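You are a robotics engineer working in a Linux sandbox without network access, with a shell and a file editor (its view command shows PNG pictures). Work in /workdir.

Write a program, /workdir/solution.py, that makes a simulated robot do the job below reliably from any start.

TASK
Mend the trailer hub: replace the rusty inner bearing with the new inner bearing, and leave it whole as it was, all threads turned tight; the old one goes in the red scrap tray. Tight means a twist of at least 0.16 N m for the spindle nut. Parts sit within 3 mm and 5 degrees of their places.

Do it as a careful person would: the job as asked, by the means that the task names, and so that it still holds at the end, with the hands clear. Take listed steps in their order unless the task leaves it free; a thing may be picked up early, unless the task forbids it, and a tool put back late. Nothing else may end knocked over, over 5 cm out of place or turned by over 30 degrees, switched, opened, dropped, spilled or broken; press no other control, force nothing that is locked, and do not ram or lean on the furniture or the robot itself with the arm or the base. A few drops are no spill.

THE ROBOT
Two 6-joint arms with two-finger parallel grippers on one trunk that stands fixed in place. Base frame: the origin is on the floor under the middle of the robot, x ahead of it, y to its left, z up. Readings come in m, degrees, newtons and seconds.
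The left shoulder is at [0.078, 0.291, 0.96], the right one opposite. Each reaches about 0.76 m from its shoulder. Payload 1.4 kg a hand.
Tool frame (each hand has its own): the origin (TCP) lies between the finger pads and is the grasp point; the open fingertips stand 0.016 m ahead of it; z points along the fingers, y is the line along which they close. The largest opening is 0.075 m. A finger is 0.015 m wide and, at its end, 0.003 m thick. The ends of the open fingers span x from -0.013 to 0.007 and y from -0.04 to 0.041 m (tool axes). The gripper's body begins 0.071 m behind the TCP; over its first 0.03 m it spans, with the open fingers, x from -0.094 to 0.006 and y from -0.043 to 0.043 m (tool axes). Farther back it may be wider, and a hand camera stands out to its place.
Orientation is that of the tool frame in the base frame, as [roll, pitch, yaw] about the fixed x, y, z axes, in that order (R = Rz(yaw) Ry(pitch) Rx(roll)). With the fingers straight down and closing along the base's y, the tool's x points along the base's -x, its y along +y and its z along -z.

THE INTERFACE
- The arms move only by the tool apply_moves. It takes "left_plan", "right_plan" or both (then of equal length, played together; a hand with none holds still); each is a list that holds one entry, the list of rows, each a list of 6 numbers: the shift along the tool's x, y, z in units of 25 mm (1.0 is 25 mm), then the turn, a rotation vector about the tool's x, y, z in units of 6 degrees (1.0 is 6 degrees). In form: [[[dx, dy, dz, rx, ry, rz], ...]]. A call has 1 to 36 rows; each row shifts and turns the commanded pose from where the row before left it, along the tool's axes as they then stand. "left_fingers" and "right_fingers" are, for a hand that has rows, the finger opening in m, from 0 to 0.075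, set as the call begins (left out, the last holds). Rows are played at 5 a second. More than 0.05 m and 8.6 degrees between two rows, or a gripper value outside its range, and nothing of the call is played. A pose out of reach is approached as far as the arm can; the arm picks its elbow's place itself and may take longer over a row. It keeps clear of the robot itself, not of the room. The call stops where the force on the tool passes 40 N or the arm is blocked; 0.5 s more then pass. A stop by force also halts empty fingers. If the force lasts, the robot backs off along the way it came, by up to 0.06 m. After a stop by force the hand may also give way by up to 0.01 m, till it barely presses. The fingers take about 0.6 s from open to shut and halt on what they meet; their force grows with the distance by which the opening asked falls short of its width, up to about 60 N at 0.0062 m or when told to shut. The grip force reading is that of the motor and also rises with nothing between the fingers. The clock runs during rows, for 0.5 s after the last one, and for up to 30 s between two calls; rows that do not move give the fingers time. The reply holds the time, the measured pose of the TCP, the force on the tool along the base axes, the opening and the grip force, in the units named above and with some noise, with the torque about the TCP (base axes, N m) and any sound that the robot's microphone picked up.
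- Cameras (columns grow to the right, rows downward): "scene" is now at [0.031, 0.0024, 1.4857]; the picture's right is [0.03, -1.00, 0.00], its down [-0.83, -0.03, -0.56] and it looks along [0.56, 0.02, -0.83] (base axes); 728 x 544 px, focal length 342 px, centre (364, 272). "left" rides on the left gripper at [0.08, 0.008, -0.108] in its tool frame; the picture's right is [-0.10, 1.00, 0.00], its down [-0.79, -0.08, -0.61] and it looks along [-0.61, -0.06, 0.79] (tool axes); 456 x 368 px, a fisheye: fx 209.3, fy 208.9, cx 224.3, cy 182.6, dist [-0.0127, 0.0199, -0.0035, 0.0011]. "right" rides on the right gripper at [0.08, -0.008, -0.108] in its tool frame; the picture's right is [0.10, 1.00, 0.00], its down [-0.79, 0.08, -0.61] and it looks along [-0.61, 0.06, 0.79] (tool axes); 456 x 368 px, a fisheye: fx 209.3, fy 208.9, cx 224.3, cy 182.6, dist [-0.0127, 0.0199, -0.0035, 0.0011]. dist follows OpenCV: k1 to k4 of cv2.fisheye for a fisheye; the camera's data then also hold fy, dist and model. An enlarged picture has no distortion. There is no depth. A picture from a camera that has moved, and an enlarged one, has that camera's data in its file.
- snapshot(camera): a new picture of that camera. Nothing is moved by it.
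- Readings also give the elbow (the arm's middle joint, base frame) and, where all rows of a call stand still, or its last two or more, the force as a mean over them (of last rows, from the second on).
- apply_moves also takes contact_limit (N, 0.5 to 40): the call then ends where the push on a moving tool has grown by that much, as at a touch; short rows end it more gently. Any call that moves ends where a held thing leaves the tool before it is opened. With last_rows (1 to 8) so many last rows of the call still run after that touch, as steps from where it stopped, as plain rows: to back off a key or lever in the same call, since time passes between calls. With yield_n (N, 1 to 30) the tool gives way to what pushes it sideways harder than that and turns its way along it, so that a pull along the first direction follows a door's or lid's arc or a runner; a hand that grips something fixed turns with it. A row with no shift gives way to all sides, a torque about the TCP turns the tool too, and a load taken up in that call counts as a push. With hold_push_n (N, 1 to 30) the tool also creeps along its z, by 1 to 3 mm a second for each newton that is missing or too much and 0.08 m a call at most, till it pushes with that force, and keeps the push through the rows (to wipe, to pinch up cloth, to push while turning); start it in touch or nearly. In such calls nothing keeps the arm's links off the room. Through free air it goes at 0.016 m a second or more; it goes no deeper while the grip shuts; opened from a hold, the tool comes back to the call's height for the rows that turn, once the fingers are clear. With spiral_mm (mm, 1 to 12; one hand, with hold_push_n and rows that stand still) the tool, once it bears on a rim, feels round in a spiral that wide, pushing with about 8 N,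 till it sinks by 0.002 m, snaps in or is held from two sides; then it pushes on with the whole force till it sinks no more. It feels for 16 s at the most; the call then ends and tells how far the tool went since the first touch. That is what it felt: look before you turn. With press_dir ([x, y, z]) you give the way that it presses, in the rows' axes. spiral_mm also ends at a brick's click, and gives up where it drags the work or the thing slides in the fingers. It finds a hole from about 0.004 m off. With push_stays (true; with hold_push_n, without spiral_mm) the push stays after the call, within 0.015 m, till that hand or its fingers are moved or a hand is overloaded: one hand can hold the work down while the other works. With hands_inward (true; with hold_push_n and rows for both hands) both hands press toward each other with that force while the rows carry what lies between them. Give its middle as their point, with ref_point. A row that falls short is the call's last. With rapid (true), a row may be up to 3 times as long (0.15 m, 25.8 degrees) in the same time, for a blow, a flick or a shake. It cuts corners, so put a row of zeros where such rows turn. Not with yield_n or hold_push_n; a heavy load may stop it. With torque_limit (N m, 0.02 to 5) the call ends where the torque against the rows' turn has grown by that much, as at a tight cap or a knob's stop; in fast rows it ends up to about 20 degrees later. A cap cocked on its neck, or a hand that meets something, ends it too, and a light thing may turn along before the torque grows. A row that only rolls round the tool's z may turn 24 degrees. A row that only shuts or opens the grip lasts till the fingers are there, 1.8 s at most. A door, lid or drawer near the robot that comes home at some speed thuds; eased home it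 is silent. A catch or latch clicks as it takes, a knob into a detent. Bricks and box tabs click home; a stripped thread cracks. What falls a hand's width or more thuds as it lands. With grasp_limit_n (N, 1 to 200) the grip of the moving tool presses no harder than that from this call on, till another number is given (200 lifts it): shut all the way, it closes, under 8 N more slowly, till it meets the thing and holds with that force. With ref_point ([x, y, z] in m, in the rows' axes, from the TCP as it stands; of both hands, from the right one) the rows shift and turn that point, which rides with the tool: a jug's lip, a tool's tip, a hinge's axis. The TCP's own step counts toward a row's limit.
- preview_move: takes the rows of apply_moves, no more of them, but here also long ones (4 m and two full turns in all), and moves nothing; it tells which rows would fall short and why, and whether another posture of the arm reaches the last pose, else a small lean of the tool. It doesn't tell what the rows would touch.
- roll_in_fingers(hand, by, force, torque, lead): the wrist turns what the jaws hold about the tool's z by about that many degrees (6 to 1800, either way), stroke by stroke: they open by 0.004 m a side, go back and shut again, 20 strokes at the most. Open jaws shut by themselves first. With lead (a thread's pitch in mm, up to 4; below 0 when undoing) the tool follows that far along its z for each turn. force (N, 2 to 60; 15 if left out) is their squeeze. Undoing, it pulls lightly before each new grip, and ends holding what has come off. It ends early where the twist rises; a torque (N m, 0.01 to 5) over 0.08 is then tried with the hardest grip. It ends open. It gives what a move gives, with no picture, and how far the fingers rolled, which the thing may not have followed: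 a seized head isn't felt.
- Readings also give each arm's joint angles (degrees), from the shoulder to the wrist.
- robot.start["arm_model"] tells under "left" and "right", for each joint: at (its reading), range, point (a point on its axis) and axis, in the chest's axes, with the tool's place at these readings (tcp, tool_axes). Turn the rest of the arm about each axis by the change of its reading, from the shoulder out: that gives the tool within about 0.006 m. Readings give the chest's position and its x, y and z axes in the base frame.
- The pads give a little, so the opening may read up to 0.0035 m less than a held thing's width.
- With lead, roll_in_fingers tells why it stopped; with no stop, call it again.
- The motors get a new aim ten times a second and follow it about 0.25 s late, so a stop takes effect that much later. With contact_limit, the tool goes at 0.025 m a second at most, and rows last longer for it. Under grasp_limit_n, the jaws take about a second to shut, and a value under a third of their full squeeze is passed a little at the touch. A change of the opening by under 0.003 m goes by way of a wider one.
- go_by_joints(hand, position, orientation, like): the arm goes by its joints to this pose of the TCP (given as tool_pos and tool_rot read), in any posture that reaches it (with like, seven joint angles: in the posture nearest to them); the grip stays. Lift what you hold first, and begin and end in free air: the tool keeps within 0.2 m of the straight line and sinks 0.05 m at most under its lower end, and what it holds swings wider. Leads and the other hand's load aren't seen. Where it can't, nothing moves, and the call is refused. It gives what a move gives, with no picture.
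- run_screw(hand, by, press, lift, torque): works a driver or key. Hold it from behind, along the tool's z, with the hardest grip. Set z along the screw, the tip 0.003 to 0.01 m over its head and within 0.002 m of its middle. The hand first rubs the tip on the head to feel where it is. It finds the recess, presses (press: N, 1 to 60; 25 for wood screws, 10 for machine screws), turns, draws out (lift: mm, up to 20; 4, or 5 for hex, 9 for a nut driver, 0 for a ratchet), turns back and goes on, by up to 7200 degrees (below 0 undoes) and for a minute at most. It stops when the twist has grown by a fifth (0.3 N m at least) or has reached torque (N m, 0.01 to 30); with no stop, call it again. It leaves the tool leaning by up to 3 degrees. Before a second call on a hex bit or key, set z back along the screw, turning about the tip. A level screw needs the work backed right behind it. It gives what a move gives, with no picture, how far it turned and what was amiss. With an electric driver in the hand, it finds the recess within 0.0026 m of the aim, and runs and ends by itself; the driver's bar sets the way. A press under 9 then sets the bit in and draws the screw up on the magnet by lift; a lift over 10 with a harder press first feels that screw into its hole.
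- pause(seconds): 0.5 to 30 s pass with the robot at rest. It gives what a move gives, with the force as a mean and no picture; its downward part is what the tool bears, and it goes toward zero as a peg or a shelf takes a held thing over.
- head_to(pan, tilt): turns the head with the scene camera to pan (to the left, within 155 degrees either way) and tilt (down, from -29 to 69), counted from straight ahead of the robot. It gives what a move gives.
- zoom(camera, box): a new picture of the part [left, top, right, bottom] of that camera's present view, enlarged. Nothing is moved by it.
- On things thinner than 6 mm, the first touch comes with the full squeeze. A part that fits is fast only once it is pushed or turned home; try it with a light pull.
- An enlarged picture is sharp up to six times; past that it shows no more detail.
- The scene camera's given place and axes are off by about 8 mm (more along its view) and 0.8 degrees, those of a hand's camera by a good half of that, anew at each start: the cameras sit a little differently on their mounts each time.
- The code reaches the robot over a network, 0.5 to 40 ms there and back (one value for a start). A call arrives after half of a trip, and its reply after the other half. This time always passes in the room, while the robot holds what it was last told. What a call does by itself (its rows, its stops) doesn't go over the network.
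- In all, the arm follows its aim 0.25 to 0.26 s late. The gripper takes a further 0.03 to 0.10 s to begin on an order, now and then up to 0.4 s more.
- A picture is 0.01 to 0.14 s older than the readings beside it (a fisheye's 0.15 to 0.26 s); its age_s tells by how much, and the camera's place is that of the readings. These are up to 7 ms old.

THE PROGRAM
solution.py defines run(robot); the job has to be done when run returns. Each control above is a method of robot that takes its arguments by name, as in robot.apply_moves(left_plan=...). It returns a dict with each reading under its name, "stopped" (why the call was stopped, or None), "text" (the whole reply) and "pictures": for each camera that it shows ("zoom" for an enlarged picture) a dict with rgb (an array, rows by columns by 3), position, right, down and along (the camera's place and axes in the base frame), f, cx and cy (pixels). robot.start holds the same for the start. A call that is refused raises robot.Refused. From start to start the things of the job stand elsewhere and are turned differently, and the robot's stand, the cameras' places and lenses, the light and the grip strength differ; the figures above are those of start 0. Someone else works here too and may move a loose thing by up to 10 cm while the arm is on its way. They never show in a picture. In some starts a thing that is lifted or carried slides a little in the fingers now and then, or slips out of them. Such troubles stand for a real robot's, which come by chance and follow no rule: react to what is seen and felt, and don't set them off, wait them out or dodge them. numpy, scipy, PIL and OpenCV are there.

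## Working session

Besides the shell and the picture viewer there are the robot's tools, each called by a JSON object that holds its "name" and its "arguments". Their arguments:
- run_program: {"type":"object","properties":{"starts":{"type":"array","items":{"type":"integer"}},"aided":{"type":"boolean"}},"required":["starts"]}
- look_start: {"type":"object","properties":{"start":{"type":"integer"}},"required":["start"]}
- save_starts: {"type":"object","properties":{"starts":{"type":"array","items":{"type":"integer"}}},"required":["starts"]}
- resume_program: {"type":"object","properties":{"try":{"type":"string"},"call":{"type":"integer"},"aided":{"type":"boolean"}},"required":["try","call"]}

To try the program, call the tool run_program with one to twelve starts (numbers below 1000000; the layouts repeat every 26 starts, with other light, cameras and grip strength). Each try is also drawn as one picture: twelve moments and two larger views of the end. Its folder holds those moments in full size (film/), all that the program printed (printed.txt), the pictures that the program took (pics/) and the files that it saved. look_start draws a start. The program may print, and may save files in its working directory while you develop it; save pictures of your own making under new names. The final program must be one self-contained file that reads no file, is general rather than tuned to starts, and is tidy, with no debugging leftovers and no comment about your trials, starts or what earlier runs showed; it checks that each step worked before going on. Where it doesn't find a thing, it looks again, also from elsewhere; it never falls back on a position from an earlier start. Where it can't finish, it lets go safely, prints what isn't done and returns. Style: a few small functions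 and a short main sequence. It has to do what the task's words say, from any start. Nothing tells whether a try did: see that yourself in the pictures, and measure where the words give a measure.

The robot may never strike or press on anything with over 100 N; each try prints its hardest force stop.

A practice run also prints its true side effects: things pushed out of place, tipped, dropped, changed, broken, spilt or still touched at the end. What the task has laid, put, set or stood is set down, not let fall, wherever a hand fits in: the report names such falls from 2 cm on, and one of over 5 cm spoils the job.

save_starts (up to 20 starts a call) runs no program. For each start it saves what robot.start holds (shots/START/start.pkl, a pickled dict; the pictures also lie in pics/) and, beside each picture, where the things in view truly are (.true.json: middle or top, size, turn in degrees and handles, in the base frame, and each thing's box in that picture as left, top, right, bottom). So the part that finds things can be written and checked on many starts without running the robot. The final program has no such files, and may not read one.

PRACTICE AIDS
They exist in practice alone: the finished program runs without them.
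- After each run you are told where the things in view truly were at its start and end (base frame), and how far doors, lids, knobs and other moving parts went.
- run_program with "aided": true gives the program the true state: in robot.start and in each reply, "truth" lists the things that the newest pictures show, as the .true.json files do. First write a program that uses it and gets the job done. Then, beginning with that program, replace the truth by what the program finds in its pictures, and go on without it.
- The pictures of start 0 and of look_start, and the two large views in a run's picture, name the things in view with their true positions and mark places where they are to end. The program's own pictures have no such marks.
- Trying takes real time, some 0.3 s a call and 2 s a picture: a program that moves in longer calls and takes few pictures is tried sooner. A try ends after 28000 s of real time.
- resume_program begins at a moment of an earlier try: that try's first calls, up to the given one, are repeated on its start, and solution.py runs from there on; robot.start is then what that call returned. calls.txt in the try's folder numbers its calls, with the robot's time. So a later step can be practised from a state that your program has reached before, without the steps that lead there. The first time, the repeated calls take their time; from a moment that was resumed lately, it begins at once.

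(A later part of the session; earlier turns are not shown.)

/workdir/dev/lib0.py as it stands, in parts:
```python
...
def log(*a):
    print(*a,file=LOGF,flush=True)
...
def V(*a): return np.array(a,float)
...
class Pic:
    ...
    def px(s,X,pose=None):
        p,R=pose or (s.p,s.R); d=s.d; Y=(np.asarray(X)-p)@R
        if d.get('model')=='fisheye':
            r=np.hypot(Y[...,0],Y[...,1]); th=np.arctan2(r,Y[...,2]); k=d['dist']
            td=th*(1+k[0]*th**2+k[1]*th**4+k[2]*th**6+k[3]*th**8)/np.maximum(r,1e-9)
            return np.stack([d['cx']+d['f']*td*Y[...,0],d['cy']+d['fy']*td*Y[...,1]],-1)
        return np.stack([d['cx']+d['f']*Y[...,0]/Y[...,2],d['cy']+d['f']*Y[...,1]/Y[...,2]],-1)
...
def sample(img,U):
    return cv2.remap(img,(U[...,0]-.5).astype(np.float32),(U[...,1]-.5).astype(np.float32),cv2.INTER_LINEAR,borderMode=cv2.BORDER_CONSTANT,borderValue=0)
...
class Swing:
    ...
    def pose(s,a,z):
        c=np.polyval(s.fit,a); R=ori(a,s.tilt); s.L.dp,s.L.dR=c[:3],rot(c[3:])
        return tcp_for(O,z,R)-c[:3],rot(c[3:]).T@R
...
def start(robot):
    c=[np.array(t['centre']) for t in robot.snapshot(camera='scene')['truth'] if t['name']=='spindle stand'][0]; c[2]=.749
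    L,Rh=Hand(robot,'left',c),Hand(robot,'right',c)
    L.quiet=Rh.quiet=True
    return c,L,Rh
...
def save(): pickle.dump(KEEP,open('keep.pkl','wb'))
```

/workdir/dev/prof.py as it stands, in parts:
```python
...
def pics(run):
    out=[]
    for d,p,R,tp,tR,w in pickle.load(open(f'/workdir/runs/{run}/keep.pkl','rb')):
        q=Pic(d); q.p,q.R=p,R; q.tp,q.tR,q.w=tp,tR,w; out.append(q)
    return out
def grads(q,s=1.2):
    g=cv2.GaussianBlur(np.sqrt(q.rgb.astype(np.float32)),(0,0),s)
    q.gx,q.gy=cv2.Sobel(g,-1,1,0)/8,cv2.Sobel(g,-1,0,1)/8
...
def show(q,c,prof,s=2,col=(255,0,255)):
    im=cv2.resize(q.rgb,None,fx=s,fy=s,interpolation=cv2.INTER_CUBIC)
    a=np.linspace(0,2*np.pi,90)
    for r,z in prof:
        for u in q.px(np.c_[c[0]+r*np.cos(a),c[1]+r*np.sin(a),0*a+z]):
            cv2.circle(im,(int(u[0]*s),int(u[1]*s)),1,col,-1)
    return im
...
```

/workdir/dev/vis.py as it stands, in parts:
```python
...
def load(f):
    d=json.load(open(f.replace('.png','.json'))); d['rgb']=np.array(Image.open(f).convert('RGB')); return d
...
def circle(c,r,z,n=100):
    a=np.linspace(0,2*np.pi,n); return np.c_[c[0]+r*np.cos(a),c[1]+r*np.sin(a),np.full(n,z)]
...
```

View /tmp/m.png

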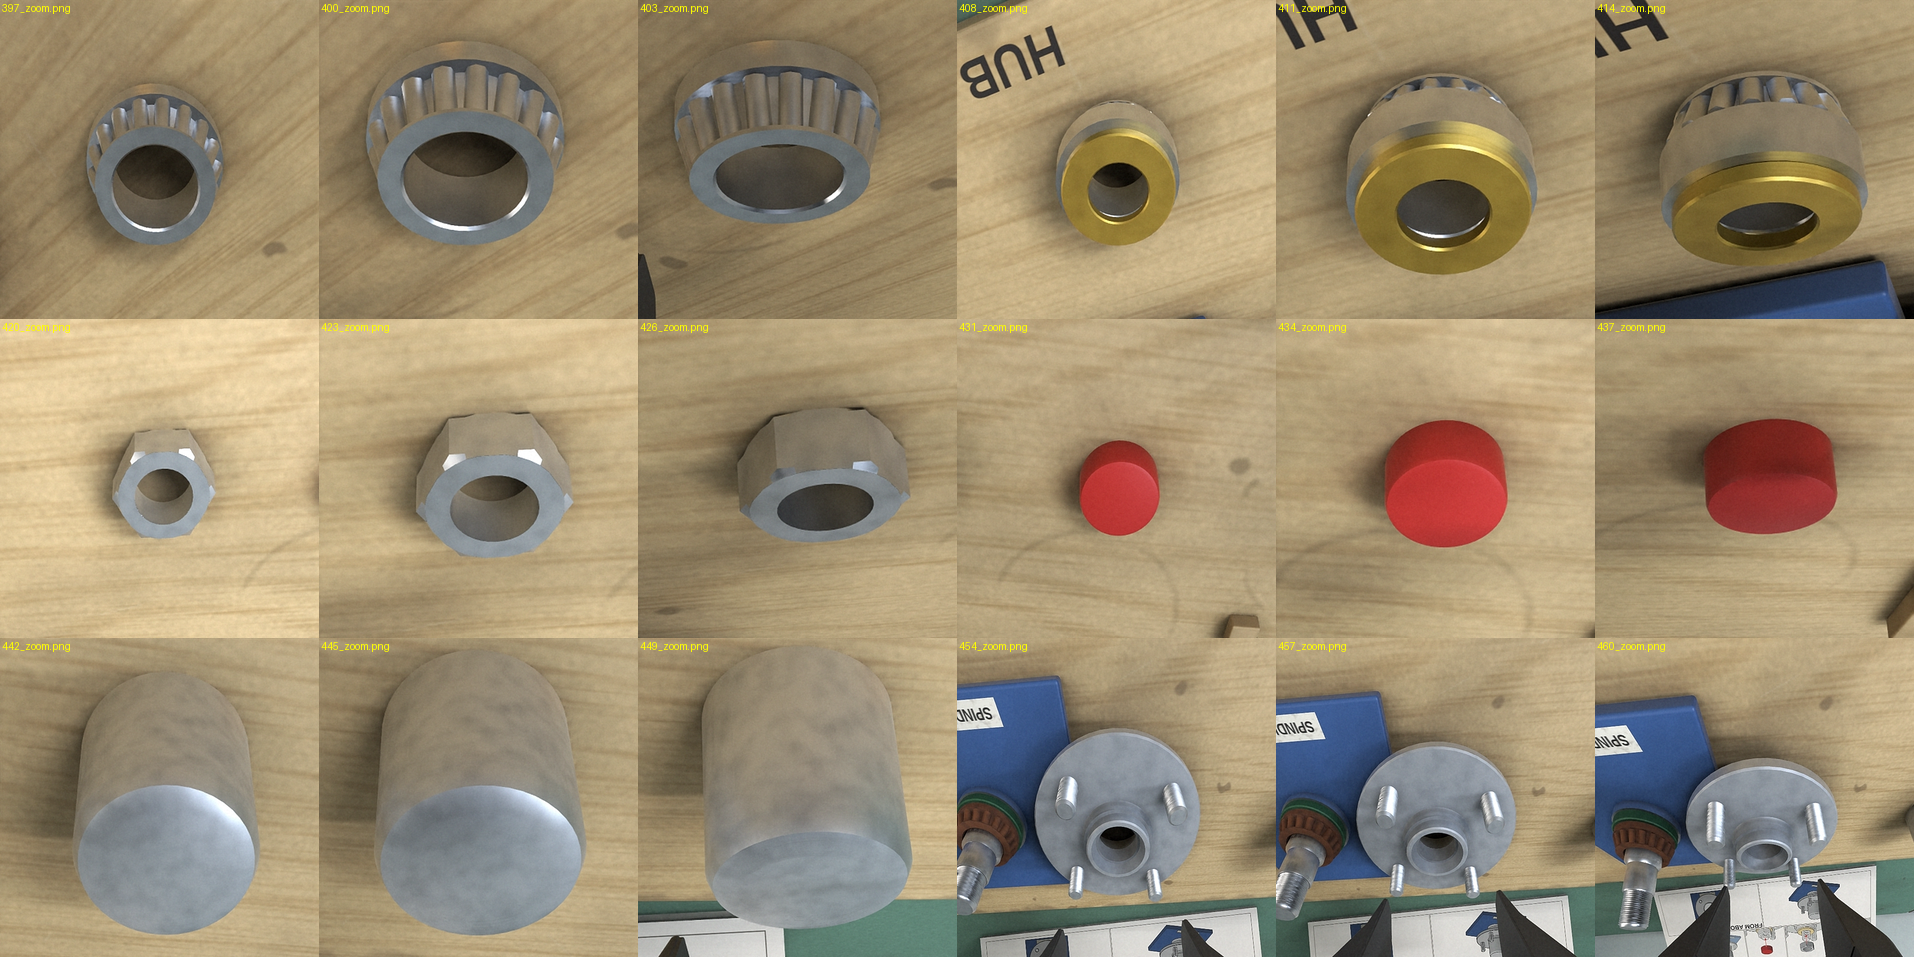

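```bash
cd /workdir; cat > /tmp/rad.py <<'EOF'
import sys; sys.path.insert(0,'/workdir/dev')
from prof import *
from PIL import Image
Q=pics('018_start6'); info=pickle.load(open('runs/018_start6/info.pkl','rb'))
C=V(.54,.115,.749)
H={'new inner bearing':.018,'small outer bearing':.0228,'spindle nut':.013,'red nut lock':.012,'tall dust cap':.054,'four stud aluminum hub':.053}
tiles=[]
for q,(n,T) in zip(Q,info):
    t=[t for t in T if t['name']==n][0]; c=np.array(t['centre'])-C
    s=.035 if 'hub' not in n else .07
    g=np.linspace(-s,s,350); X=np.stack([c[0]+g[:,None]+0*g[None],c[1]+g[None]+0*g[:,None],np.full((350,350),H[n])],-1)
    im=sample(q.rgb,q.px(X)).copy()
    for r in np.arange(.005,s,.005):
        for a in range(0,360,30): cv2.circle(im,(int(175+r/s*175*np.cos(np.radians(a))),int(175+r/s*175*np.sin(np.radians(a)))),1,(255,0,255),-1)
    tiles.append(im)
Image.fromarray(np.vstack([np.hstack(tiles[i::3]) for i in range(3)])).save('/tmp/m.png')
EOF
python3 /tmp/rad.py
```

```text
(no output)
```

View /tmp/m.png

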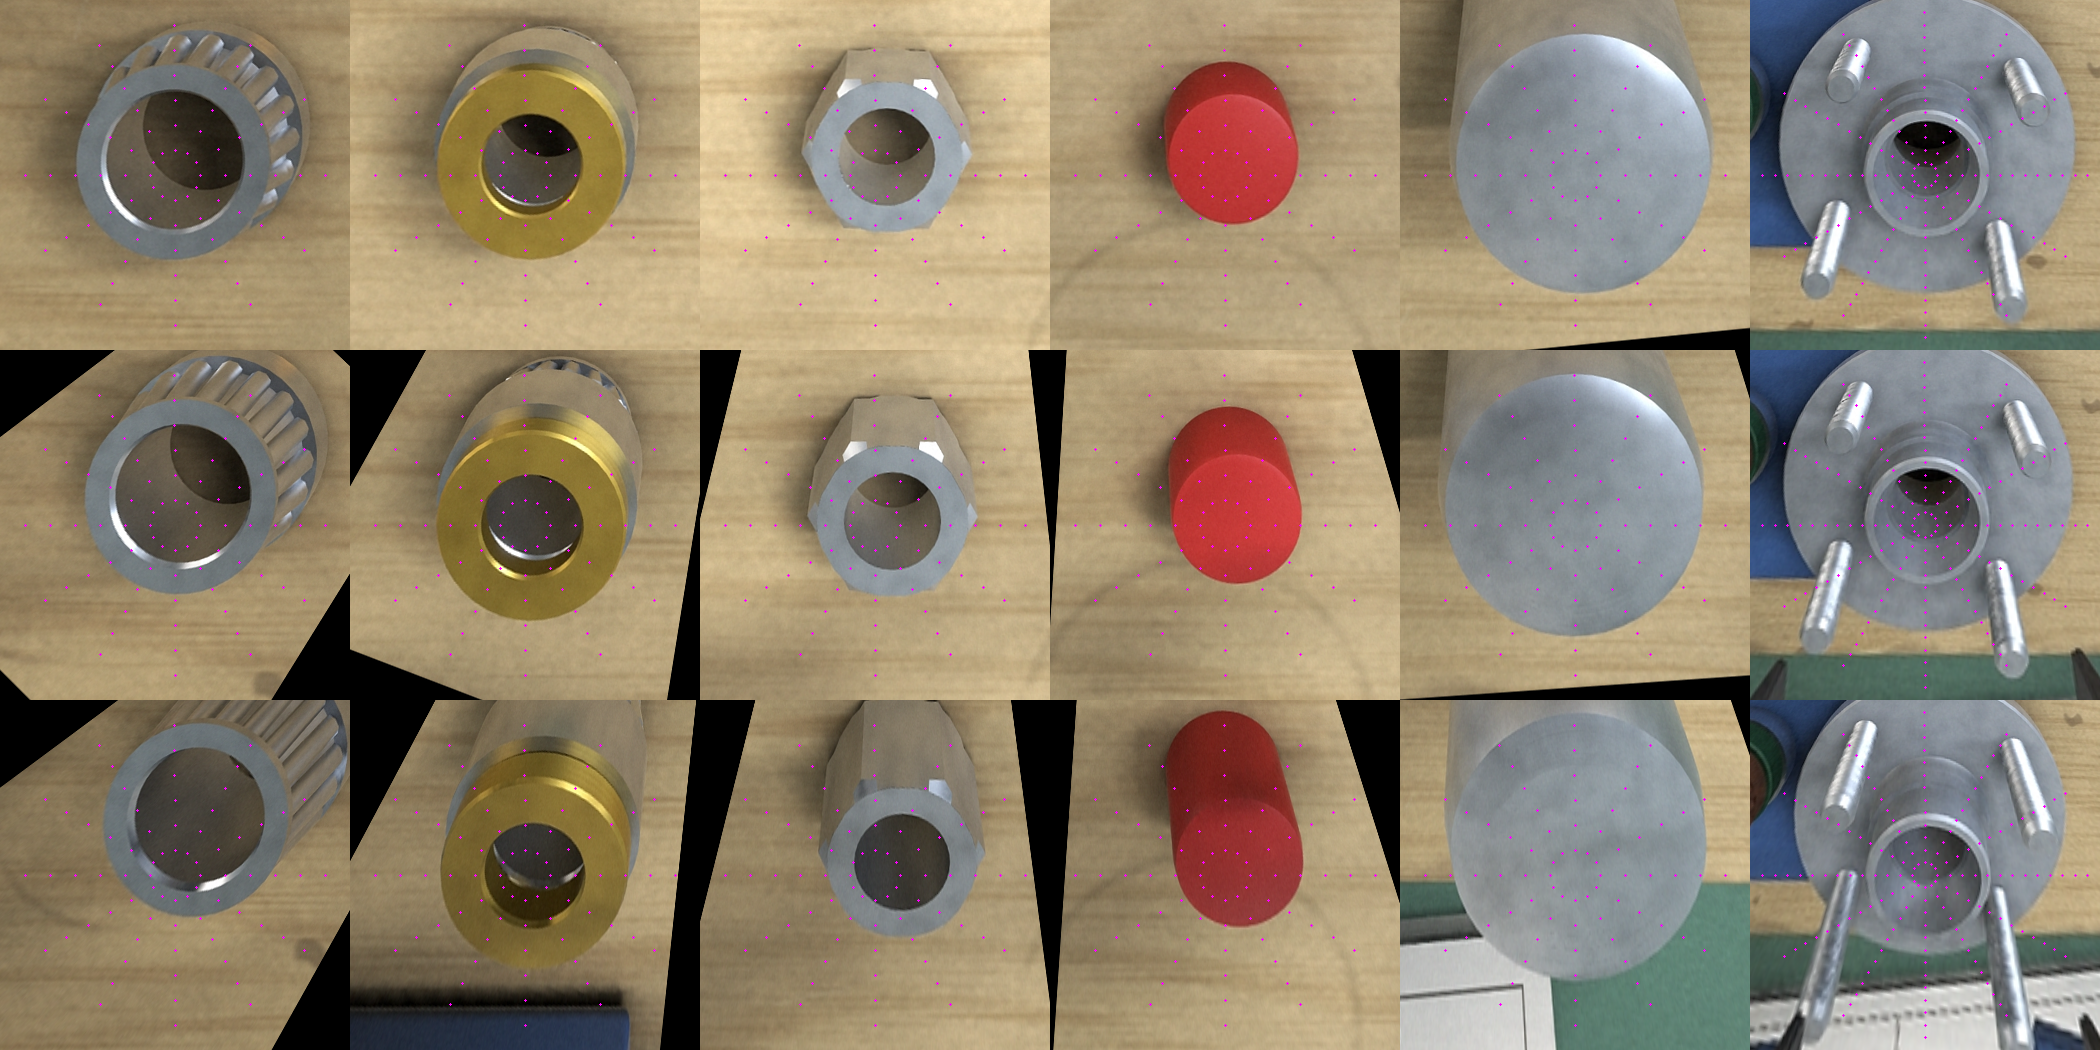

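```bash
cd /workdir; cat > /tmp/rad2.py <<'EOF'
import sys; sys.path.insert(0,'/workdir/dev')
from prof import *
from PIL import Image
from scipy.signal import find_peaks
Q=pics('018_start6'); info=pickle.load(open('runs/018_start6/info.pkl','rb'))
C=V(.54,.115,.749)
H={'new inner bearing':(.018,[.0193,.0143]),'small outer bearing':(.0228,[.0187,.0101]),'spindle nut':(.013,[.0097,.0148]),'red nut lock':(.012,[.013]),'tall dust cap':(.054,[.0256]),'four stud aluminum hub':(.053,[.0245,.0208])}
a=np.linspace(0,2*np.pi,120,endpoint=False)
def prof(q,c,z,rs):
    X=np.stack([c[0]+rs[:,None]*np.cos(a),c[1]+rs[:,None]*np.sin(a),np.full((len(rs),len(a)),z)],-1)
    U=q.px(X); t=np.roll(U,1,1)-np.roll(U,-1,1); t/=np.linalg.norm(t,axis=2,keepdims=True)
    return np.linalg.norm(sample(q.gx,U)*t[...,1:]-sample(q.gy,U)*t[...,:1],axis=2)
for k,(q,(n,T)) in enumerate(zip(Q,info)):
    if k%3==2: continue
    grads(q,1.)
    t=[t for t in T if t['name']==n][0]; c=(np.array(t['centre'])-C)[:2]; z,rr=H[n]; rr=np.array(rr)
    f=lambda d:-np.sqrt(prof(q,c+d,z,rr)).mean()
    g=np.arange(-.005,.005,.0003); d=min(((x,y) for x in g for y in g),key=f)
    d=minimize(f,d,method='Nelder-Mead',options=dict(xatol=1e-5,initial_simplex=np.array(d)+[[0,0],[.0002,0],[0,.0002]])).x
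    rs=np.arange(.006,.03,.00005); P=prof(q,c+d,z,rs)
    a0=np.arctan2(*(q.p[:2]-c)[::-1]); near=np.cos(a-a0)>0
    out=[]
    for m in (near,~near):
        p=np.median(P[:,m],1); i,_=find_peaks(p,prominence=.08); out.append([(round(rs[j]*1000,2),round(float(p[j]),2)) for j in i])
    print(n,d*1000,'near',*[f'{x:.2f}({y})' for x,y in out[0]],'far',*[f'{x:.2f}({y})' for x,y in out[1]])
EOF
python3 /tmp/rad2.py
```

```text
new inner bearing [-2.5 -0.5] near 14.35(1.78) 19.60(0.37) 22.90(0.18) 27.30(0.17) far 13.40(2.03) 14.45(1.17) 19.40(0.65)
new inner bearing [-5.7  1.1] near 14.45(1.73) 19.45(0.37) far 13.25(2.08) 14.45(0.86) 19.25(0.52)
small outer bearing [-2.1  1.3] near 10.10(2.54) 18.30(0.7) 18.95(0.8) 20.15(0.39) far 8.75(1.17) 10.05(2.05) 10.85(0.6) 18.95(0.98)
small outer bearing [-0.1  1.3] near 10.10(1.33) 18.35(0.74) 19.05(0.9) far 6.35(0.66) 7.25(1.84) 10.10(2.1) 11.00(0.52) 19.10(1.32)
spindle nut [-3.6  2.4] near 9.70(2.17) 15.10(0.48) 17.40(0.21) far 9.75(1.31) 15.10(0.58)
spindle nut [-0.8  3.5] near 9.70(2.06) 15.00(0.46) far 9.80(1.58) 15.20(0.49)
red nut lock [-3.2  1.6] near 12.95(0.97) 19.10(0.23) far 12.95(1.7)
red nut lock [-1.2  2.4] near 12.90(0.63) far 12.90(1.73)
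tall dust cap [-2.5  1.7] near 25.60(0.64) far 26.05(0.53)
tall dust cap [-4.6 -0.2] near 25.60(0.55) far 26.70(0.46)
four stud aluminum hub [-0.1  0.7] near 14.05(0.21) 21.05(2.21) 24.60(0.45) 25.90(1.16) far 9.10(0.47) 21.70(0.62) 24.75(0.8)
four stud aluminum hub [-1.2  0.9] near 8.35(0.24) 21.05(2.3) 24.35(0.5) 26.00(1.2) far 7.95(0.44) 21.70(0.62) 24.90(0.7)
```

```bash
mkdir -p /workdir/src; cd /workdir; cat > src/a_vision.py <<'EOF'
"""Replace the inner bearing of the trailer hub.

Places are in the job frame: its origin is on the spindle's axis at the top of the board, its axes
run along the board's edges (x away from the robot, y to the left, z up). A pose is (position, rotation).
"""
import cv2
import numpy as np
from scipy.spatial.transform import Rotation

UP = np.array([0., 0., 1.])
LEVEL = np.eye(3)


# ---------------------------------------------------------------- geometry

def vec(*values):
    return np.array(values, float)


def rot(turn):
    return Rotation.from_rotvec(turn).as_matrix()


def rotvec(R):
    return Rotation.from_matrix(R).as_rotvec()


def about_z(degrees):
    return rot(UP * np.radians(degrees))


def heading(direction):
    return np.degrees(np.arctan2(direction[1], direction[0]))


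def angle(a, b):
    return np.degrees(np.arccos(np.clip(a @ b / np.linalg.norm(a) / np.linalg.norm(b), -1, 1)))


def wrap(degrees, period):
    return (degrees + period / 2) % period - period / 2


def compose(a, b):
    return a[0] + a[1] @ b[0], a[1] @ b[1]


def inverse(pose):
    return -pose[0] @ pose[1], pose[1].T


def nudged(pose, change):
    return pose[0] + change[:3], rot(change[3:]) @ pose[1]


def grid(*axes):
    return np.stack(np.meshgrid(*axes, indexing='ij'), -1).reshape(-1, len(axes))


def span(reach, step):
    n = int(np.ceil(reach / step))
    return step * np.arange(-n, n + 1)


def ring(radius, z, middle=(0, 0), n=60):
    """Edge elements (pairs of close points) of a level circle."""
    a = np.linspace(0, 2 * np.pi, n, endpoint=False)[:, None] + [0, .01]
    return np.stack([middle[0] + radius * np.cos(a), middle[1] + radius * np.sin(a), z + 0 * a], -1)


def line(a, b, n):
    """Edge elements of a straight edge."""
    t = (np.arange(n)[:, None] + [.5, .51]) / n
    return a + t[..., None] * (b - a)


# ---------------------------------------------------------------- pictures

class View:
    """A picture with its camera's pose."""

    def __init__(self, data, pose):
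        self.data, self.pose, self.fields = data, pose, {}
        logs = np.log(data['rgb'].astype(np.float32) + 6)
        self.colour = np.dstack([logs[..., 0] - logs[..., 1], logs[..., 2] - logs[..., 1], logs[..., 1]])

    def pixels(self, points, pose=None):
        position, axes = pose or self.pose
        x, y, z = np.moveaxis((points - position) @ axes, -1, 0)
        d = self.data
        if d.get('model') == 'fisheye':
            r = np.maximum(np.hypot(x, y), 1e-9)
            a = np.arctan2(r, z)
            scale = a * np.polyval([*d['dist'][::-1], 1], a * a) / r
        else:
            scale = 1 / np.maximum(z, 1e-3)
        return np.stack([d['cx'] + d['f'] * scale * x, d['cy'] + d.get('fy', d['f']) * scale * y], -1)

    def rays(self, pixels):
        """Lines of sight through pixels of an undistorted picture."""
        flat = (pixels - vec(self.data['cx'], self.data['cy'])) / self.data['f']
        return np.c_[flat, np.ones(len(flat))] @ self.pose[1].T

    def on_level(self, pixels, z):
        rays = self.rays(pixels)
        return self.pose[0] + rays * (z - self.pose[0][2]) / rays[:, 2:]

    def pixel_size(self, point):
        return np.linalg.norm(point - self.pose[0]) / self.data['f']

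    def edges(self, elements):
        """Pixel and unit normal of each edge element."""
        ends = self.pixels(elements)
        along = ends[..., 1, :] - ends[..., 0, :]
        along /= np.linalg.norm(along, axis=-1, keepdims=True) + 1e-12
        return ends[..., 0, :], along[..., ::-1] * [1, -1]

    def contrast(self):
        return cv2.GaussianBlur(self.colour, (0, 0), 1.1) * np.float32([1.5, 1.5, 1])

    def edge_field(self, blur):
        """Direction of the picture's edges as doubled-angle vectors, nearly unit long on any clear edge."""
        if not self.fields:
            gx, gy = (cv2.Sobel(self.contrast(), -1, *order) / 8 for order in ((1, 0), (0, 1)))
            xx, yy, xy = (gx * gx).sum(2), (gy * gy).sum(2), (gx * gy).sum(2)
            self.fields[0] = np.dstack([xx - yy, 2 * xy]) / (xx + yy + .025 ** 2)[..., None]
        if blur not in self.fields:
            self.fields[blur] = cv2.GaussianBlur(self.fields[0], (0, 0), blur)
        return self.fields[blur]

    def match(self, elements, blur=0):
        """How well the picture shows these edges, from about 0 to 1."""
        at, n = self.edges(elements)
        field = sample(self.edge_field(blur), at)
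        return (field[..., 0] * (n[..., 0] ** 2 - n[..., 1] ** 2) + field[..., 1] * 2 * n[..., 0] * n[..., 1]).mean(-1)


def sample(image, pixels):
    flat = (pixels.reshape(-1, 1, 2) - .5).astype(np.float32)
    parts = [cv2.remap(image, flat[i:i + 30000], None, cv2.INTER_LINEAR) for i in range(0, len(flat), 30000)]
    return np.concatenate(parts).reshape(pixels.shape[:-1] + image.shape[2:])


def peak_offsets(strength, rank, offsets):
    """Per row, the offset at which rank is greatest, refined on the top of strength."""
    rows, best = np.arange(len(rank)), np.clip(rank.argmax(1), 1, len(offsets) - 2)
    a, b, c = (strength[rows, best + k] for k in (-1, 0, 1))
    return offsets[best] + (offsets[1] - offsets[0]) * np.clip((a - c) / np.minimum(2 * (a - 2 * b + c), -1e-9), -1, 1)


def adjust(misses, change, spread, reach):
    """The small change that makes misses(change), in pixels, least; outliers fade and spread is the prior."""
    for i in range(6):
        miss = misses(change)
        slope = np.array([(misses(change + 1e-5 * e) - miss) / 1e-5 for e in np.eye(len(change))])
        weight = 1 / (1 + (miss / max(.4, reach / 3 / (1 + i))) ** 2)
        change = change - np.linalg.solve((slope * weight) @ slope.T + np.diag(1 / spread ** 2),
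                                          (slope * weight) @ miss + change / spread ** 2)
    return change


def fit(view, elements, pose, spread, reaches=(4, 2)):
    """Refine the pose of a thing with these edges."""
    change = np.zeros(6)
    for reach in reaches:
        at, n = view.edges(placed(elements, nudged(pose, change)))
        offsets = span(reach + 1, .5)
        across = sample(view.contrast(), at[:, None] + offsets[:, None] * n[:, None])
        strength = np.linalg.norm(across[:, 2:] - across[:, :-2], axis=2)
        tops = np.pad((strength[:, 1:-1] >= strength[:, 2:]) & (strength[:, 1:-1] > strength[:, :-2]), [(0, 0), (1, 1)])
        rank = tops * (strength > .012) * np.sqrt(strength) / (1 + (offsets[1:-1] / reach) ** 2)
        found = (at + peak_offsets(strength, rank, offsets[1:-1])[:, None] * n)[rank.max(1) > 0]
        points, n = elements[rank.max(1) > 0, 0], n[rank.max(1) > 0]
        change = adjust(lambda c: ((view.pixels(placed(points, nudged(pose, c))) - found) * n).sum(1),
                        change, spread, reach)
    return nudged(pose, change)


def placed(points, pose):
    return pose[0] + points @ pose[1].T
EOF
cat > /tmp/t1.py <<'EOF'
import sys,pickle,time; sys.path.insert(0,'/workdir/src')
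from a_vision import *
np.set_printoptions(precision=1,suppress=True,linewidth=200)
K=pickle.load(open('runs/018_start6/keep.pkl','rb')); info=pickle.load(open('runs/018_start6/info.pkl','rb'))
C=vec(.54,.115,.749)
M={'new inner bearing':[(.0194,.018),(.0144,.018)],'small outer bearing':[(.019,.0226),(.0101,.0226)],'spindle nut':[(.0097,.013),(.015,.013)],'red nut lock':[(.0129,.012)],'tall dust cap':[(.0256,.054)],'four stud aluminum hub':[(.0245,.053),(.021,.053)]}
for (d,p,R,tp,tR,w),(n,T) in zip(K,info):
    v=View(d,(p,R)); t=[t for t in T if t['name']==n][0]; c=np.array(t['centre'])-C; c[2]=0
    E=np.vstack([ring(*m) for m in M[n]]); t0=time.time()
    G=c+grid(span(.02,.001),span(.02,.001),[0]); s=v.match(G[:,None,None]+E,max(1,round(.0007/v.pixel_size(c)))); b=G[s.argmax()]
    G=b+grid(span(.003,.0003),span(.003,.0003),[0]); s2=v.match(G[:,None,None]+E,1); b=G[s2.argmax()]
    q=fit(v,E,(b,LEVEL),vec(.01,.01,.003,.03,.03,.001))
    print(n,'%.2f %.2f %.2f'%(s.max(),s2.max(),v.match(placed(E,q))),(b-c)*1000,(q[0]-c)*1000,np.degrees(rotvec(q[1])),'%.2f'%(time.time()-t0),'%.2f'%(v.pixel_size(c)*1000))
EOF
python3 /tmp/t1.py
```

```text
new inner bearing 0.53 0.80 0.87 [-2.7 -0.6  0. ] [-2.2 -0.5 -0.2] [ 0.2 -0.9  0. ] 0.14 0.28
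new inner bearing 0.45 0.76 0.89 [-5.7  1.   0. ] [-3.9 -0.1 -1.7] [-0.1 -1.7 -0. ] 0.11 0.17
new inner bearing 0.35 0.53 0.63 [-11.3   3.4   0. ] [-9.5  2.5 -1.1] [ 0.2 -1.1  0. ] 0.11 0.17
small outer bearing 0.83 0.92 0.96 [-2.   1.3  0. ] [-0.8  0.9 -1.6] [-0.1 -0.7 -0. ] 0.11 0.28
small outer bearing 0.59 0.90 0.95 [0.  1.3 0. ] [0.1 1.2 0.1] [-0.1 -0.2  0. ] 0.11 0.17
small outer bearing 0.44 0.83 0.91 [-0.3  1.7  0. ] [ 1.2  1.4 -0.7] [-0.1 -0.4 -0. ] 0.12 0.15
spindle nut 0.48 0.83 0.89 [-3.7  2.3  0. ] [-3.6  2.3  0.3] [-0.3 -0.6 -0. ] 0.11 0.28
spindle nut 0.38 0.80 0.90 [-0.7  3.4  0. ] [-1.   3.5  0.3] [-0.2 -0.3  0. ] 0.11 0.17
spindle nut 0.32 0.82 0.91 [-2.6  5.3  0. ] [-1.   5.4 -0.8] [-0.1 -0.3 -0. ] 0.11 0.15
red nut lock 0.67 0.94 0.97 [-3.3  1.7  0. ] [-3.6  1.5  0.8] [-0.3 -0.2  0. ] 0.08 0.27
red nut lock 0.54 0.89 0.94 [-1.3  2.6  0. ] [-0.7  2.5 -0.4] [-0.1 -0.4 -0. ] 0.08 0.16
red nut lock 0.41 0.81 0.89 [-2.4  3.   0. ] [-0.7  3.2 -1. ] [-0.1 -0.4 -0. ] 0.08 0.15
tall dust cap 0.53 0.82 0.93 [-2.3  1.7  0. ] [-0.6  1.2 -0.6] [-0.5 -1.3 -0. ] 0.07 0.26
tall dust cap 0.48 0.64 0.91 [-4.3 -0.3  0. ] [-4.1 -0.7  1. ] [-0.4 -1.1  0. ] 0.07 0.23
tall dust cap 0.36 0.49 0.79 [-6.3  0.7  0. ] [-5.2  0.3  0.3] [-0.5 -1.3  0. ] 0.08 0.23
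four stud aluminum hub 0.67 0.68 0.79 [0.  0.7 0. ] [-2.4  0.9  3.1] [0.3 0.1 0. ] 0.10 0.74
four stud aluminum hub 0.66 0.66 0.76 [-1.4  0.7  0. ] [-3.   1.   2.2] [ 0.3 -0.1  0. ] 0.11 0.74
four stud aluminum hub 0.67 0.67 0.70 [0.7 1.3 0. ] [0.1 1.3 1.5] [-0.  -0.5  0. ] 0.11 0.78
```

```bash
cd /workdir; cat > /tmp/t2.py <<'EOF'
import sys; sys.path.insert(0,'/workdir/dev')
from prof import *
from PIL import Image
Q=pics('016_start6'); P=pics('015_start6')
def show2(q,c):
    im=show(q,c,[(.0245,.0765),(.021,.0765),(.0255,.0755),(.0275,.067),(.0255,.067),(.0275,.059),(.065,.059),(.066,.058),(.066,.051)])
    for sx in(-1,1):
        for sy in(-1,1):
            a=np.linspace(0,2*np.pi,30)
            for r,z in((.005,.089),(.006,.059)):
              for u in q.px(np.c_[c[0]+sx*.0354+r*np.cos(a),c[1]+sy*.0354+r*np.sin(a),0*a+z]): cv2.circle(im,(int(u[0]*2),int(u[1]*2)),1,(0,255,0),-1)
    return im
Image.fromarray(np.hstack([show2(P[-2],V(-.0008,0.0003)),show2(Q[0],V(-.0008,0.0003))])).save('/tmp/m.png')
import glob
for s in range(0,26,2):
    st=pickle.load(open(f'shots/{s}/start.pkl','rb')); print(s,st['left_tool_pos'],st['left_tool_rot'],st['right_tool_pos'],st['chest position'],st['head pan, tilt'],st['chest axes'][0])
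print(st.keys()); print({k:v for k,v in st['pictures']['scene'].items() if k!='rgb'})
EOF
python3 /tmp/t2.py; grep -h -o "stopped in row.*" runs/*/log.txt runs/*/printed.txt | cut -c1-260 | sed 's/row [0-9]*/row N/' | awk 'length>60' | sort | uniq -c | sort -rn | head
```

```text
0 [0.2936, 0.1603, 1.0264] [180.0, 0.2, 179.9] [0.2506, -0.1096, 1.0266] [0.0, -0.0, 0.96] [1.8, 56.0] [1.0, 0.0004, 0.0]
2 [0.2943, 0.1566, 1.0268] [179.9, -0.2, 179.8] [0.2617, -0.0798, 1.0265] [-0.0, -0.0, 0.9599] [-12.2, 62.0] [1.0, 0.0, 0.0]
4 [0.3, 0.148, 1.0265] [179.9, 0.1, 179.9] [0.2547, -0.0997, 1.0266] [0.0, 0.0001, 0.9598] [-0.8, 58.8] [1.0, 0.0, 0.0]
6 [0.2825, 0.1785, 1.0263] [180.0, 0.0, 179.9] [0.2595, -0.0887, 1.0267] [0.0001, -0.0001, 0.96] [-6.0, 56.7] [1.0, 0.0004, 0.0]
8 [0.2719, 0.1934, 1.0266] [-179.7, -0.1, 179.9] [0.3993, -0.3005, 0.8844] [-0.0, 0.0001, 0.9601] [9.3, 59.8] [1.0, 0.0, 0.0]
10 [0.2785, 0.1849, 1.0265] [179.8, 0.0, 179.8] [0.3979, -0.3001, 0.8849] [0.0002, 0.0002, 0.96] [-1.2, 58.8] [1.0, 0.0, 0.0]
12 [0.3187, 0.2344, 1.0266] [179.9, 0.2, 179.9] [0.2592, -0.0867, 1.0265] [-0.0001, 0.0001, 0.9599] [9.9, 57.5] [1.0, 0.0, 0.0]
14 [0.2286, 0.4939, 1.0261] [179.4, -0.1, -179.8] [0.3999, -0.2996, 0.8841] [0.0001, 0.0, 0.96] [2.5, 46.2] [1.0, 0.0, 0.0]
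16 [0.2608, 0.4589, 1.0251] [179.5, 0.0, -179.9] [0.2496, -0.1133, 1.0265] [-0.0001, 0.0, 0.96] [-15.8, 60.0] [1.0, 0.0004, 0.0]
18 [0.2612, 0.4589, 1.025] [179.4, 0.0, -180.0] [0.2975, -0.1538, 1.0266] [-0.0001, 0.0, 0.9598] [-5.9, 59.3] [1.0, 0.0004, 0.0]
20 [0.3119, 0.2421, 1.0265] [-179.7, 0.2, 179.9] [0.3973, -0.2998, 0.8845] [-0.0001, -0.0001, 0.9601] [2.3, 54.9] [1.0, 0.0, 0.0]
22 [0.3096, 0.2465, 1.0266] [179.7, 0.1, 179.9] [0.2646, -0.0748, 1.0261] [0.0001, 0.0, 0.9599] [-1.7, 56.6] [1.0, 0.0, 0.0]
24 [0.272, 0.193, 1.0267] [-179.8, -0.1, 179.8] [0.3999, -0.3006, 0.8841] [-0.0001, -0.0, 0.96] [-4.6, 50.0] [1.0, 0.0, 0.0]
dict_keys(['stopped', 'text', 't', 'left_tool_pos', 'left_tool_rot', 'left_wrist_force', 'left_wrist_torque', 'left_width', 'left_grasp_force', 'left_joint angles', 'left_elbow', 'right_tool_pos', 'right_tool_rot', 'right_wrist_force', 'right_wrist_torque', 'right_width', 'right_grasp_force', 'right_joint angles', 'right_elbow', 'chest position', 'chest axes', 'head pan, tilt', 'pictures', 'arm_model'])
{'position': array([ 0. , -0. ,  1.5]), 'right': array([-0.1, -1. ,  0. ]), 'down': array([-0.8,  0.1, -0.6]), 'along': array([ 0.6, -0.1, -0.8]), 'f': 355.3, 'cx': 364.0, 'cy': 272.0, 'age_s': 0.066}
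      2 stopped in row N (left hand): the force on the tool changed by as much as was asked; the commanded pose now lies on the row's line, as far along as the tool got {'stopped in row 7 (left hand)': "the force on the tool changed by as much as was asked; the comman
      2 stopped in row N (le {'stops so far': '1, the hardest at 40 N'}
      1 stopped in row N (left hand): the held thing left the tool; the commanded pose is now the measured one [-0.  -0.   0.1]
      1 stopped in row N (left hand): the held thing left the tool; the commanded pose is now the measured one [-0.   0.   0.1]
      1 stopped in row N (left hand): the held thing left the tool; the commanded pose is now the measured one
```

View /tmp/m.png

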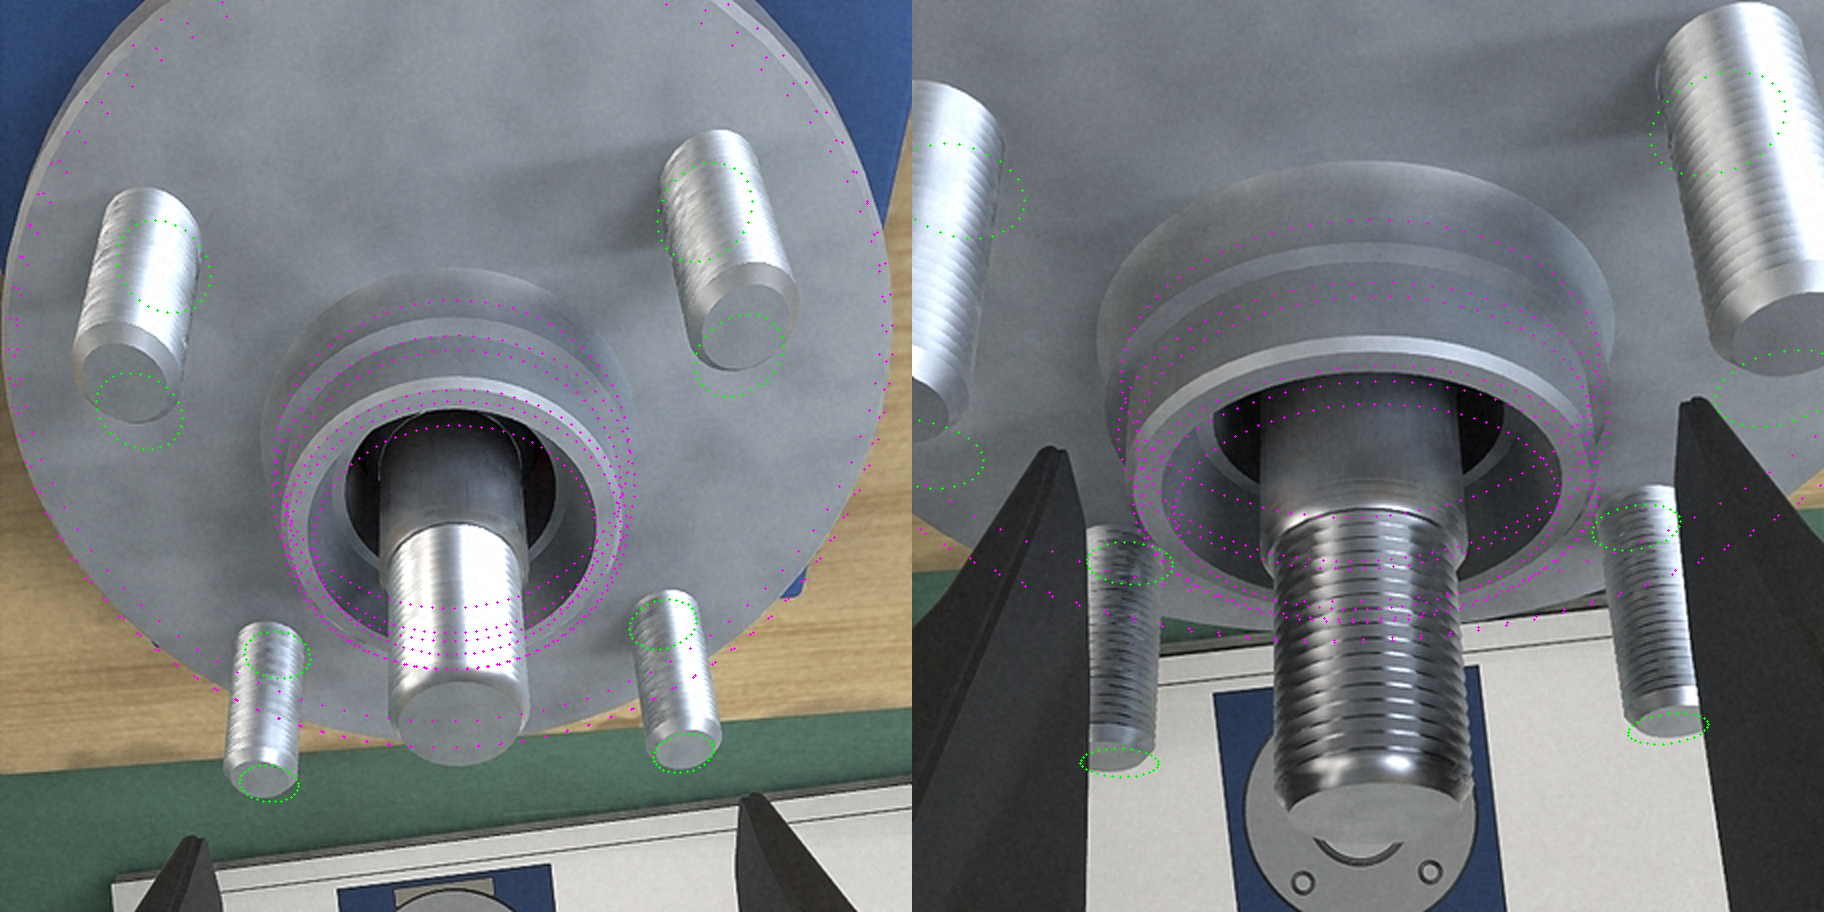

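```bash
cd /workdir; cat > /tmp/t3.py <<'EOF'
import sys,pickle,time; sys.path.insert(0,'/workdir/src')
from a_vision import *
from scipy.optimize import minimize
from PIL import Image
np.set_printoptions(precision=2,suppress=True,linewidth=200)
K5=pickle.load(open('runs/015_start6/keep.pkl','rb')); K6=pickle.load(open('runs/016_start6/keep.pkl','rb'))
VS=[View(k[0],(k[1],k[2])) for k in (K5[-2],K5[-1],K6[0],K6[1])]
def best(v,E,c,r,blur=1):
    G=c+grid(span(r,.0003),span(r/2,.0003),[0]); s=v.match(G[:,None,None]+E,blur); return G[s.argmax()],s.max()
for z in (.073,.074,.075,.076,.077):
  for r in (.021,.0215):
    out=[best(v,ring(r,0),vec(-.001,0,z),.004) for v in VS]
    print(z,r,[o[0][:2]*1000 for o in out],np.array([o[1] for o in out]))
EOF
python3 /tmp/t3.py
```

```text
0.073 0.021 [array([-0.4,  0.6]), array([-0.4,  0. ]), array([-0.4,  1.2]), array([-1.3, -0.3])] [0.35 0.52 0.3  0.3 ]
0.073 0.0215 [array([-0.1, -0.3]), array([-0.1,  0. ]), array([-1.3, -0.3]), array([-0.7, -0.3])] [0.52 0.59 0.34 0.33]
0.074 0.021 [array([-1. ,  0.6]), array([-1.3,  0. ]), array([-3.1, -0.3]), array([-2.5, -0.3])] [0.37 0.54 0.32 0.31]
0.074 0.0215 [array([-0.7,  0. ]), array([-1.,  0.]), array([-2.2, -0.3]), array([-1.9,  0. ])] [0.57 0.6  0.39 0.38]
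0.075 0.021 [array([-1.9,  0. ]), array([-1.9,  0. ]), array([-4.3,  0. ]), array([-4.,  0.])] [0.41 0.57 0.34 0.33]
0.075 0.0215 [array([-1.6,  0. ]), array([-1.6,  0. ]), array([-3.4, -0.3]), array([-3.1,  0.3])] [0.62 0.61 0.48 0.48]
0.076 0.021 [array([-2.5,  0. ]), array([-2.8,  0. ]), array([-5.2, -0.3]), array([-5.2,  0.3])] [0.49 0.59 0.39 0.39]
0.076 0.0215 [array([-2.2,  0. ]), array([-2.5,  0. ]), array([-4.3,  0. ]), array([-4.3,  0.3])] [0.63 0.61 0.61 0.61]
0.077 0.021 [array([-3.4,  0. ]), array([-3.4,  0. ]), array([-5.2,  0. ]), array([-5.2,  0.3])] [0.57 0.6  0.38 0.38]
0.077 0.0215 [array([-3.1,  0. ]), array([-3.1,  0. ]), array([-5.2,  0. ]), array([-5.2,  0.3])] [0.61 0.61 0.55 0.57]
```

```bash
cd /workdir; cat > /tmp/t3.py <<'EOF'
import sys,pickle,time; sys.path.insert(0,'/workdir/src')
from a_vision import *
from scipy.optimize import minimize
from PIL import Image
np.set_printoptions(precision=2,suppress=True,linewidth=200)
K5=pickle.load(open('runs/015_start6/keep.pkl','rb')); K6=pickle.load(open('runs/016_start6/keep.pkl','rb'))
VS=[View(k[0],(k[1],k[2])) for k in (K5[-2],K6[0],K6[1],K5[-5],K5[3])]
def best(v,E,c,r,rz=0,blur=1,st=.0003):
    G=c+grid(span(r,st),span(r/2,st),span(rz,st)); s=np.concatenate([v.match(g[:,None,None]+E,blur) for g in np.array_split(G,20)]); return G[s.argmax()]-c,s.max()
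print('tip')
for r in (.0075,.008,.0085):
    out=[best(v,ring(r,0),vec(0,0,.112),.004) for v in VS]
    print(r,[o[0][:2]*1000 for o in out],np.array([o[1] for o in out]))
print('studs')
for R in (.05,.0505,.051,.0515):
  for r in (.004,.0045):
    E=np.vstack([ring(r,0,(sx*R/2**.5,sy*R/2**.5),24) for sx in(-1,1) for sy in (-1,1)])
    out=[best(v,E,vec(0,0,.089),.005,blur=2) for v in VS]
    print(R,r,[o[0][:2]*1000 for o in out],np.array([o[1] for o in out]))
print('flange')
for z in (.054,.055,.056,.057,.058):
    E=ring(.066,0,n=120)
    out=[best(v,E,vec(0,0,z),.005) for v in VS]
    print(z,[o[0][:2]*1000 for o in out],np.array([o[1] for o in out]))
EOF
python3 /tmp/t3.py
```

```text
tip
0.0075 [array([-2.4,  0. ]), array([2.1, 2.1]), array([-3.9,  1.2]), array([-2.4, -0.3]), array([-1.5,  0.3])] [0.39 0.26 0.25 0.39 0.4 ]
0.008 [array([-2.7,  0. ]), array([2.1, 1.2]), array([-4.2,  0. ]), array([-2.4,  0.3]), array([-2.1,  0. ])] [0.57 0.28 0.31 0.58 0.59]
0.0085 [array([-3.6,  0.6]), array([-4.2,  0.3]), array([-4.2,  0.3]), array([-3.3,  0.6]), array([-3. ,  0.6])] [0.56 0.29 0.39 0.58 0.56]
studs
0.05 0.004 [array([-2.4, -0.3]), array([-2.4,  0.3]), array([-5.1, -0.6]), array([-1.8,  0. ]), array([-1.5,  0. ])] [0.18 0.11 0.01 0.19 0.19]
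0.05 0.0045 [array([-2.1,  0. ]), array([-2.4, -0.3]), array([ 4.5, -2.7]), array([-1.5,  0.3]), array([-1.2,  0.6])] [0.19 0.08 0.01 0.2  0.19]
0.0505 0.004 [array([-2.4, -0.6]), array([-2.7,  0. ]), array([-5.1, -0.6]), array([-1.8, -0.3]), array([-1.5, -0.3])] [0.22 0.1  0.01 0.24 0.23]
0.0505 0.0045 [array([-2.7,  0. ]), array([-3. , -0.3]), array([-5.1, -0.3]), array([-2.1,  0. ]), array([-1.8,  0. ])] [0.24 0.09 0.02 0.25 0.25]
0.051 0.004 [array([-2.4, -0.6]), array([-3. , -0.3]), array([-5.1,  0.3]), array([-1.8, -0.3]), array([-1.5, -0.3])] [0.24 0.09 0.02 0.25 0.25]
0.051 0.0045 [array([-2.7, -0.3]), array([-3.3, -0.3]), array([-5.1, -0.3]), array([-2.1,  0. ]), array([-1.8,  0.3])] [0.28 0.09 0.02 0.3  0.3 ]
0.0515 0.004 [array([-2.7, -0.9]), array([4.2, 0.3]), array([-5.1, -0.9]), array([-1.8, -0.3]), array([-1.5, -0.3])] [0.23 0.1  0.03 0.24 0.24]
0.0515 0.0045 [array([-3. , -0.3]), array([3.6, 0.3]), array([-5.1, -0.3]), array([-2.4,  0.3]), array([-2.1,  0.3])] [0.3  0.09 0.03 0.31 0.31]
flange
0.054 [array([ 2.4, -0.6]), array([ 5.1, -0.6]), array([5.1, 0.6]), array([ 2.7, -0.3]), array([3., 0.])] [0.28 0.08 0.13 0.28 0.27]
0.055 [array([ 0. , -0.9]), array([3., 0.]), array([3.3, 0.9]), array([1.2, 0. ]), array([1.8, 0.3])] [0.33 0.09 0.13 0.33 0.3 ]
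0.056 [array([-1.5,  0. ]), array([1.2, 0.9]), array([0.6, 0.9]), array([-0.6,  0.3]), array([-0.3,  0.3])] [0.47 0.08 0.13 0.45 0.37]
0.057 [array([-3.,  0.]), array([0. , 1.5]), array([-1.8,  0.6]), array([-2.4,  0.3]), array([-1.2,  0.6])] [0.54 0.08 0.13 0.51 0.42]
0.058 [array([-3.3,  0. ]), array([-2.1,  1.5]), array([-3.9,  0.3]), array([-2.7,  0.3]), array([-2.4,  0.3])] [0.55 0.08 0.11 0.52 0.42]
```

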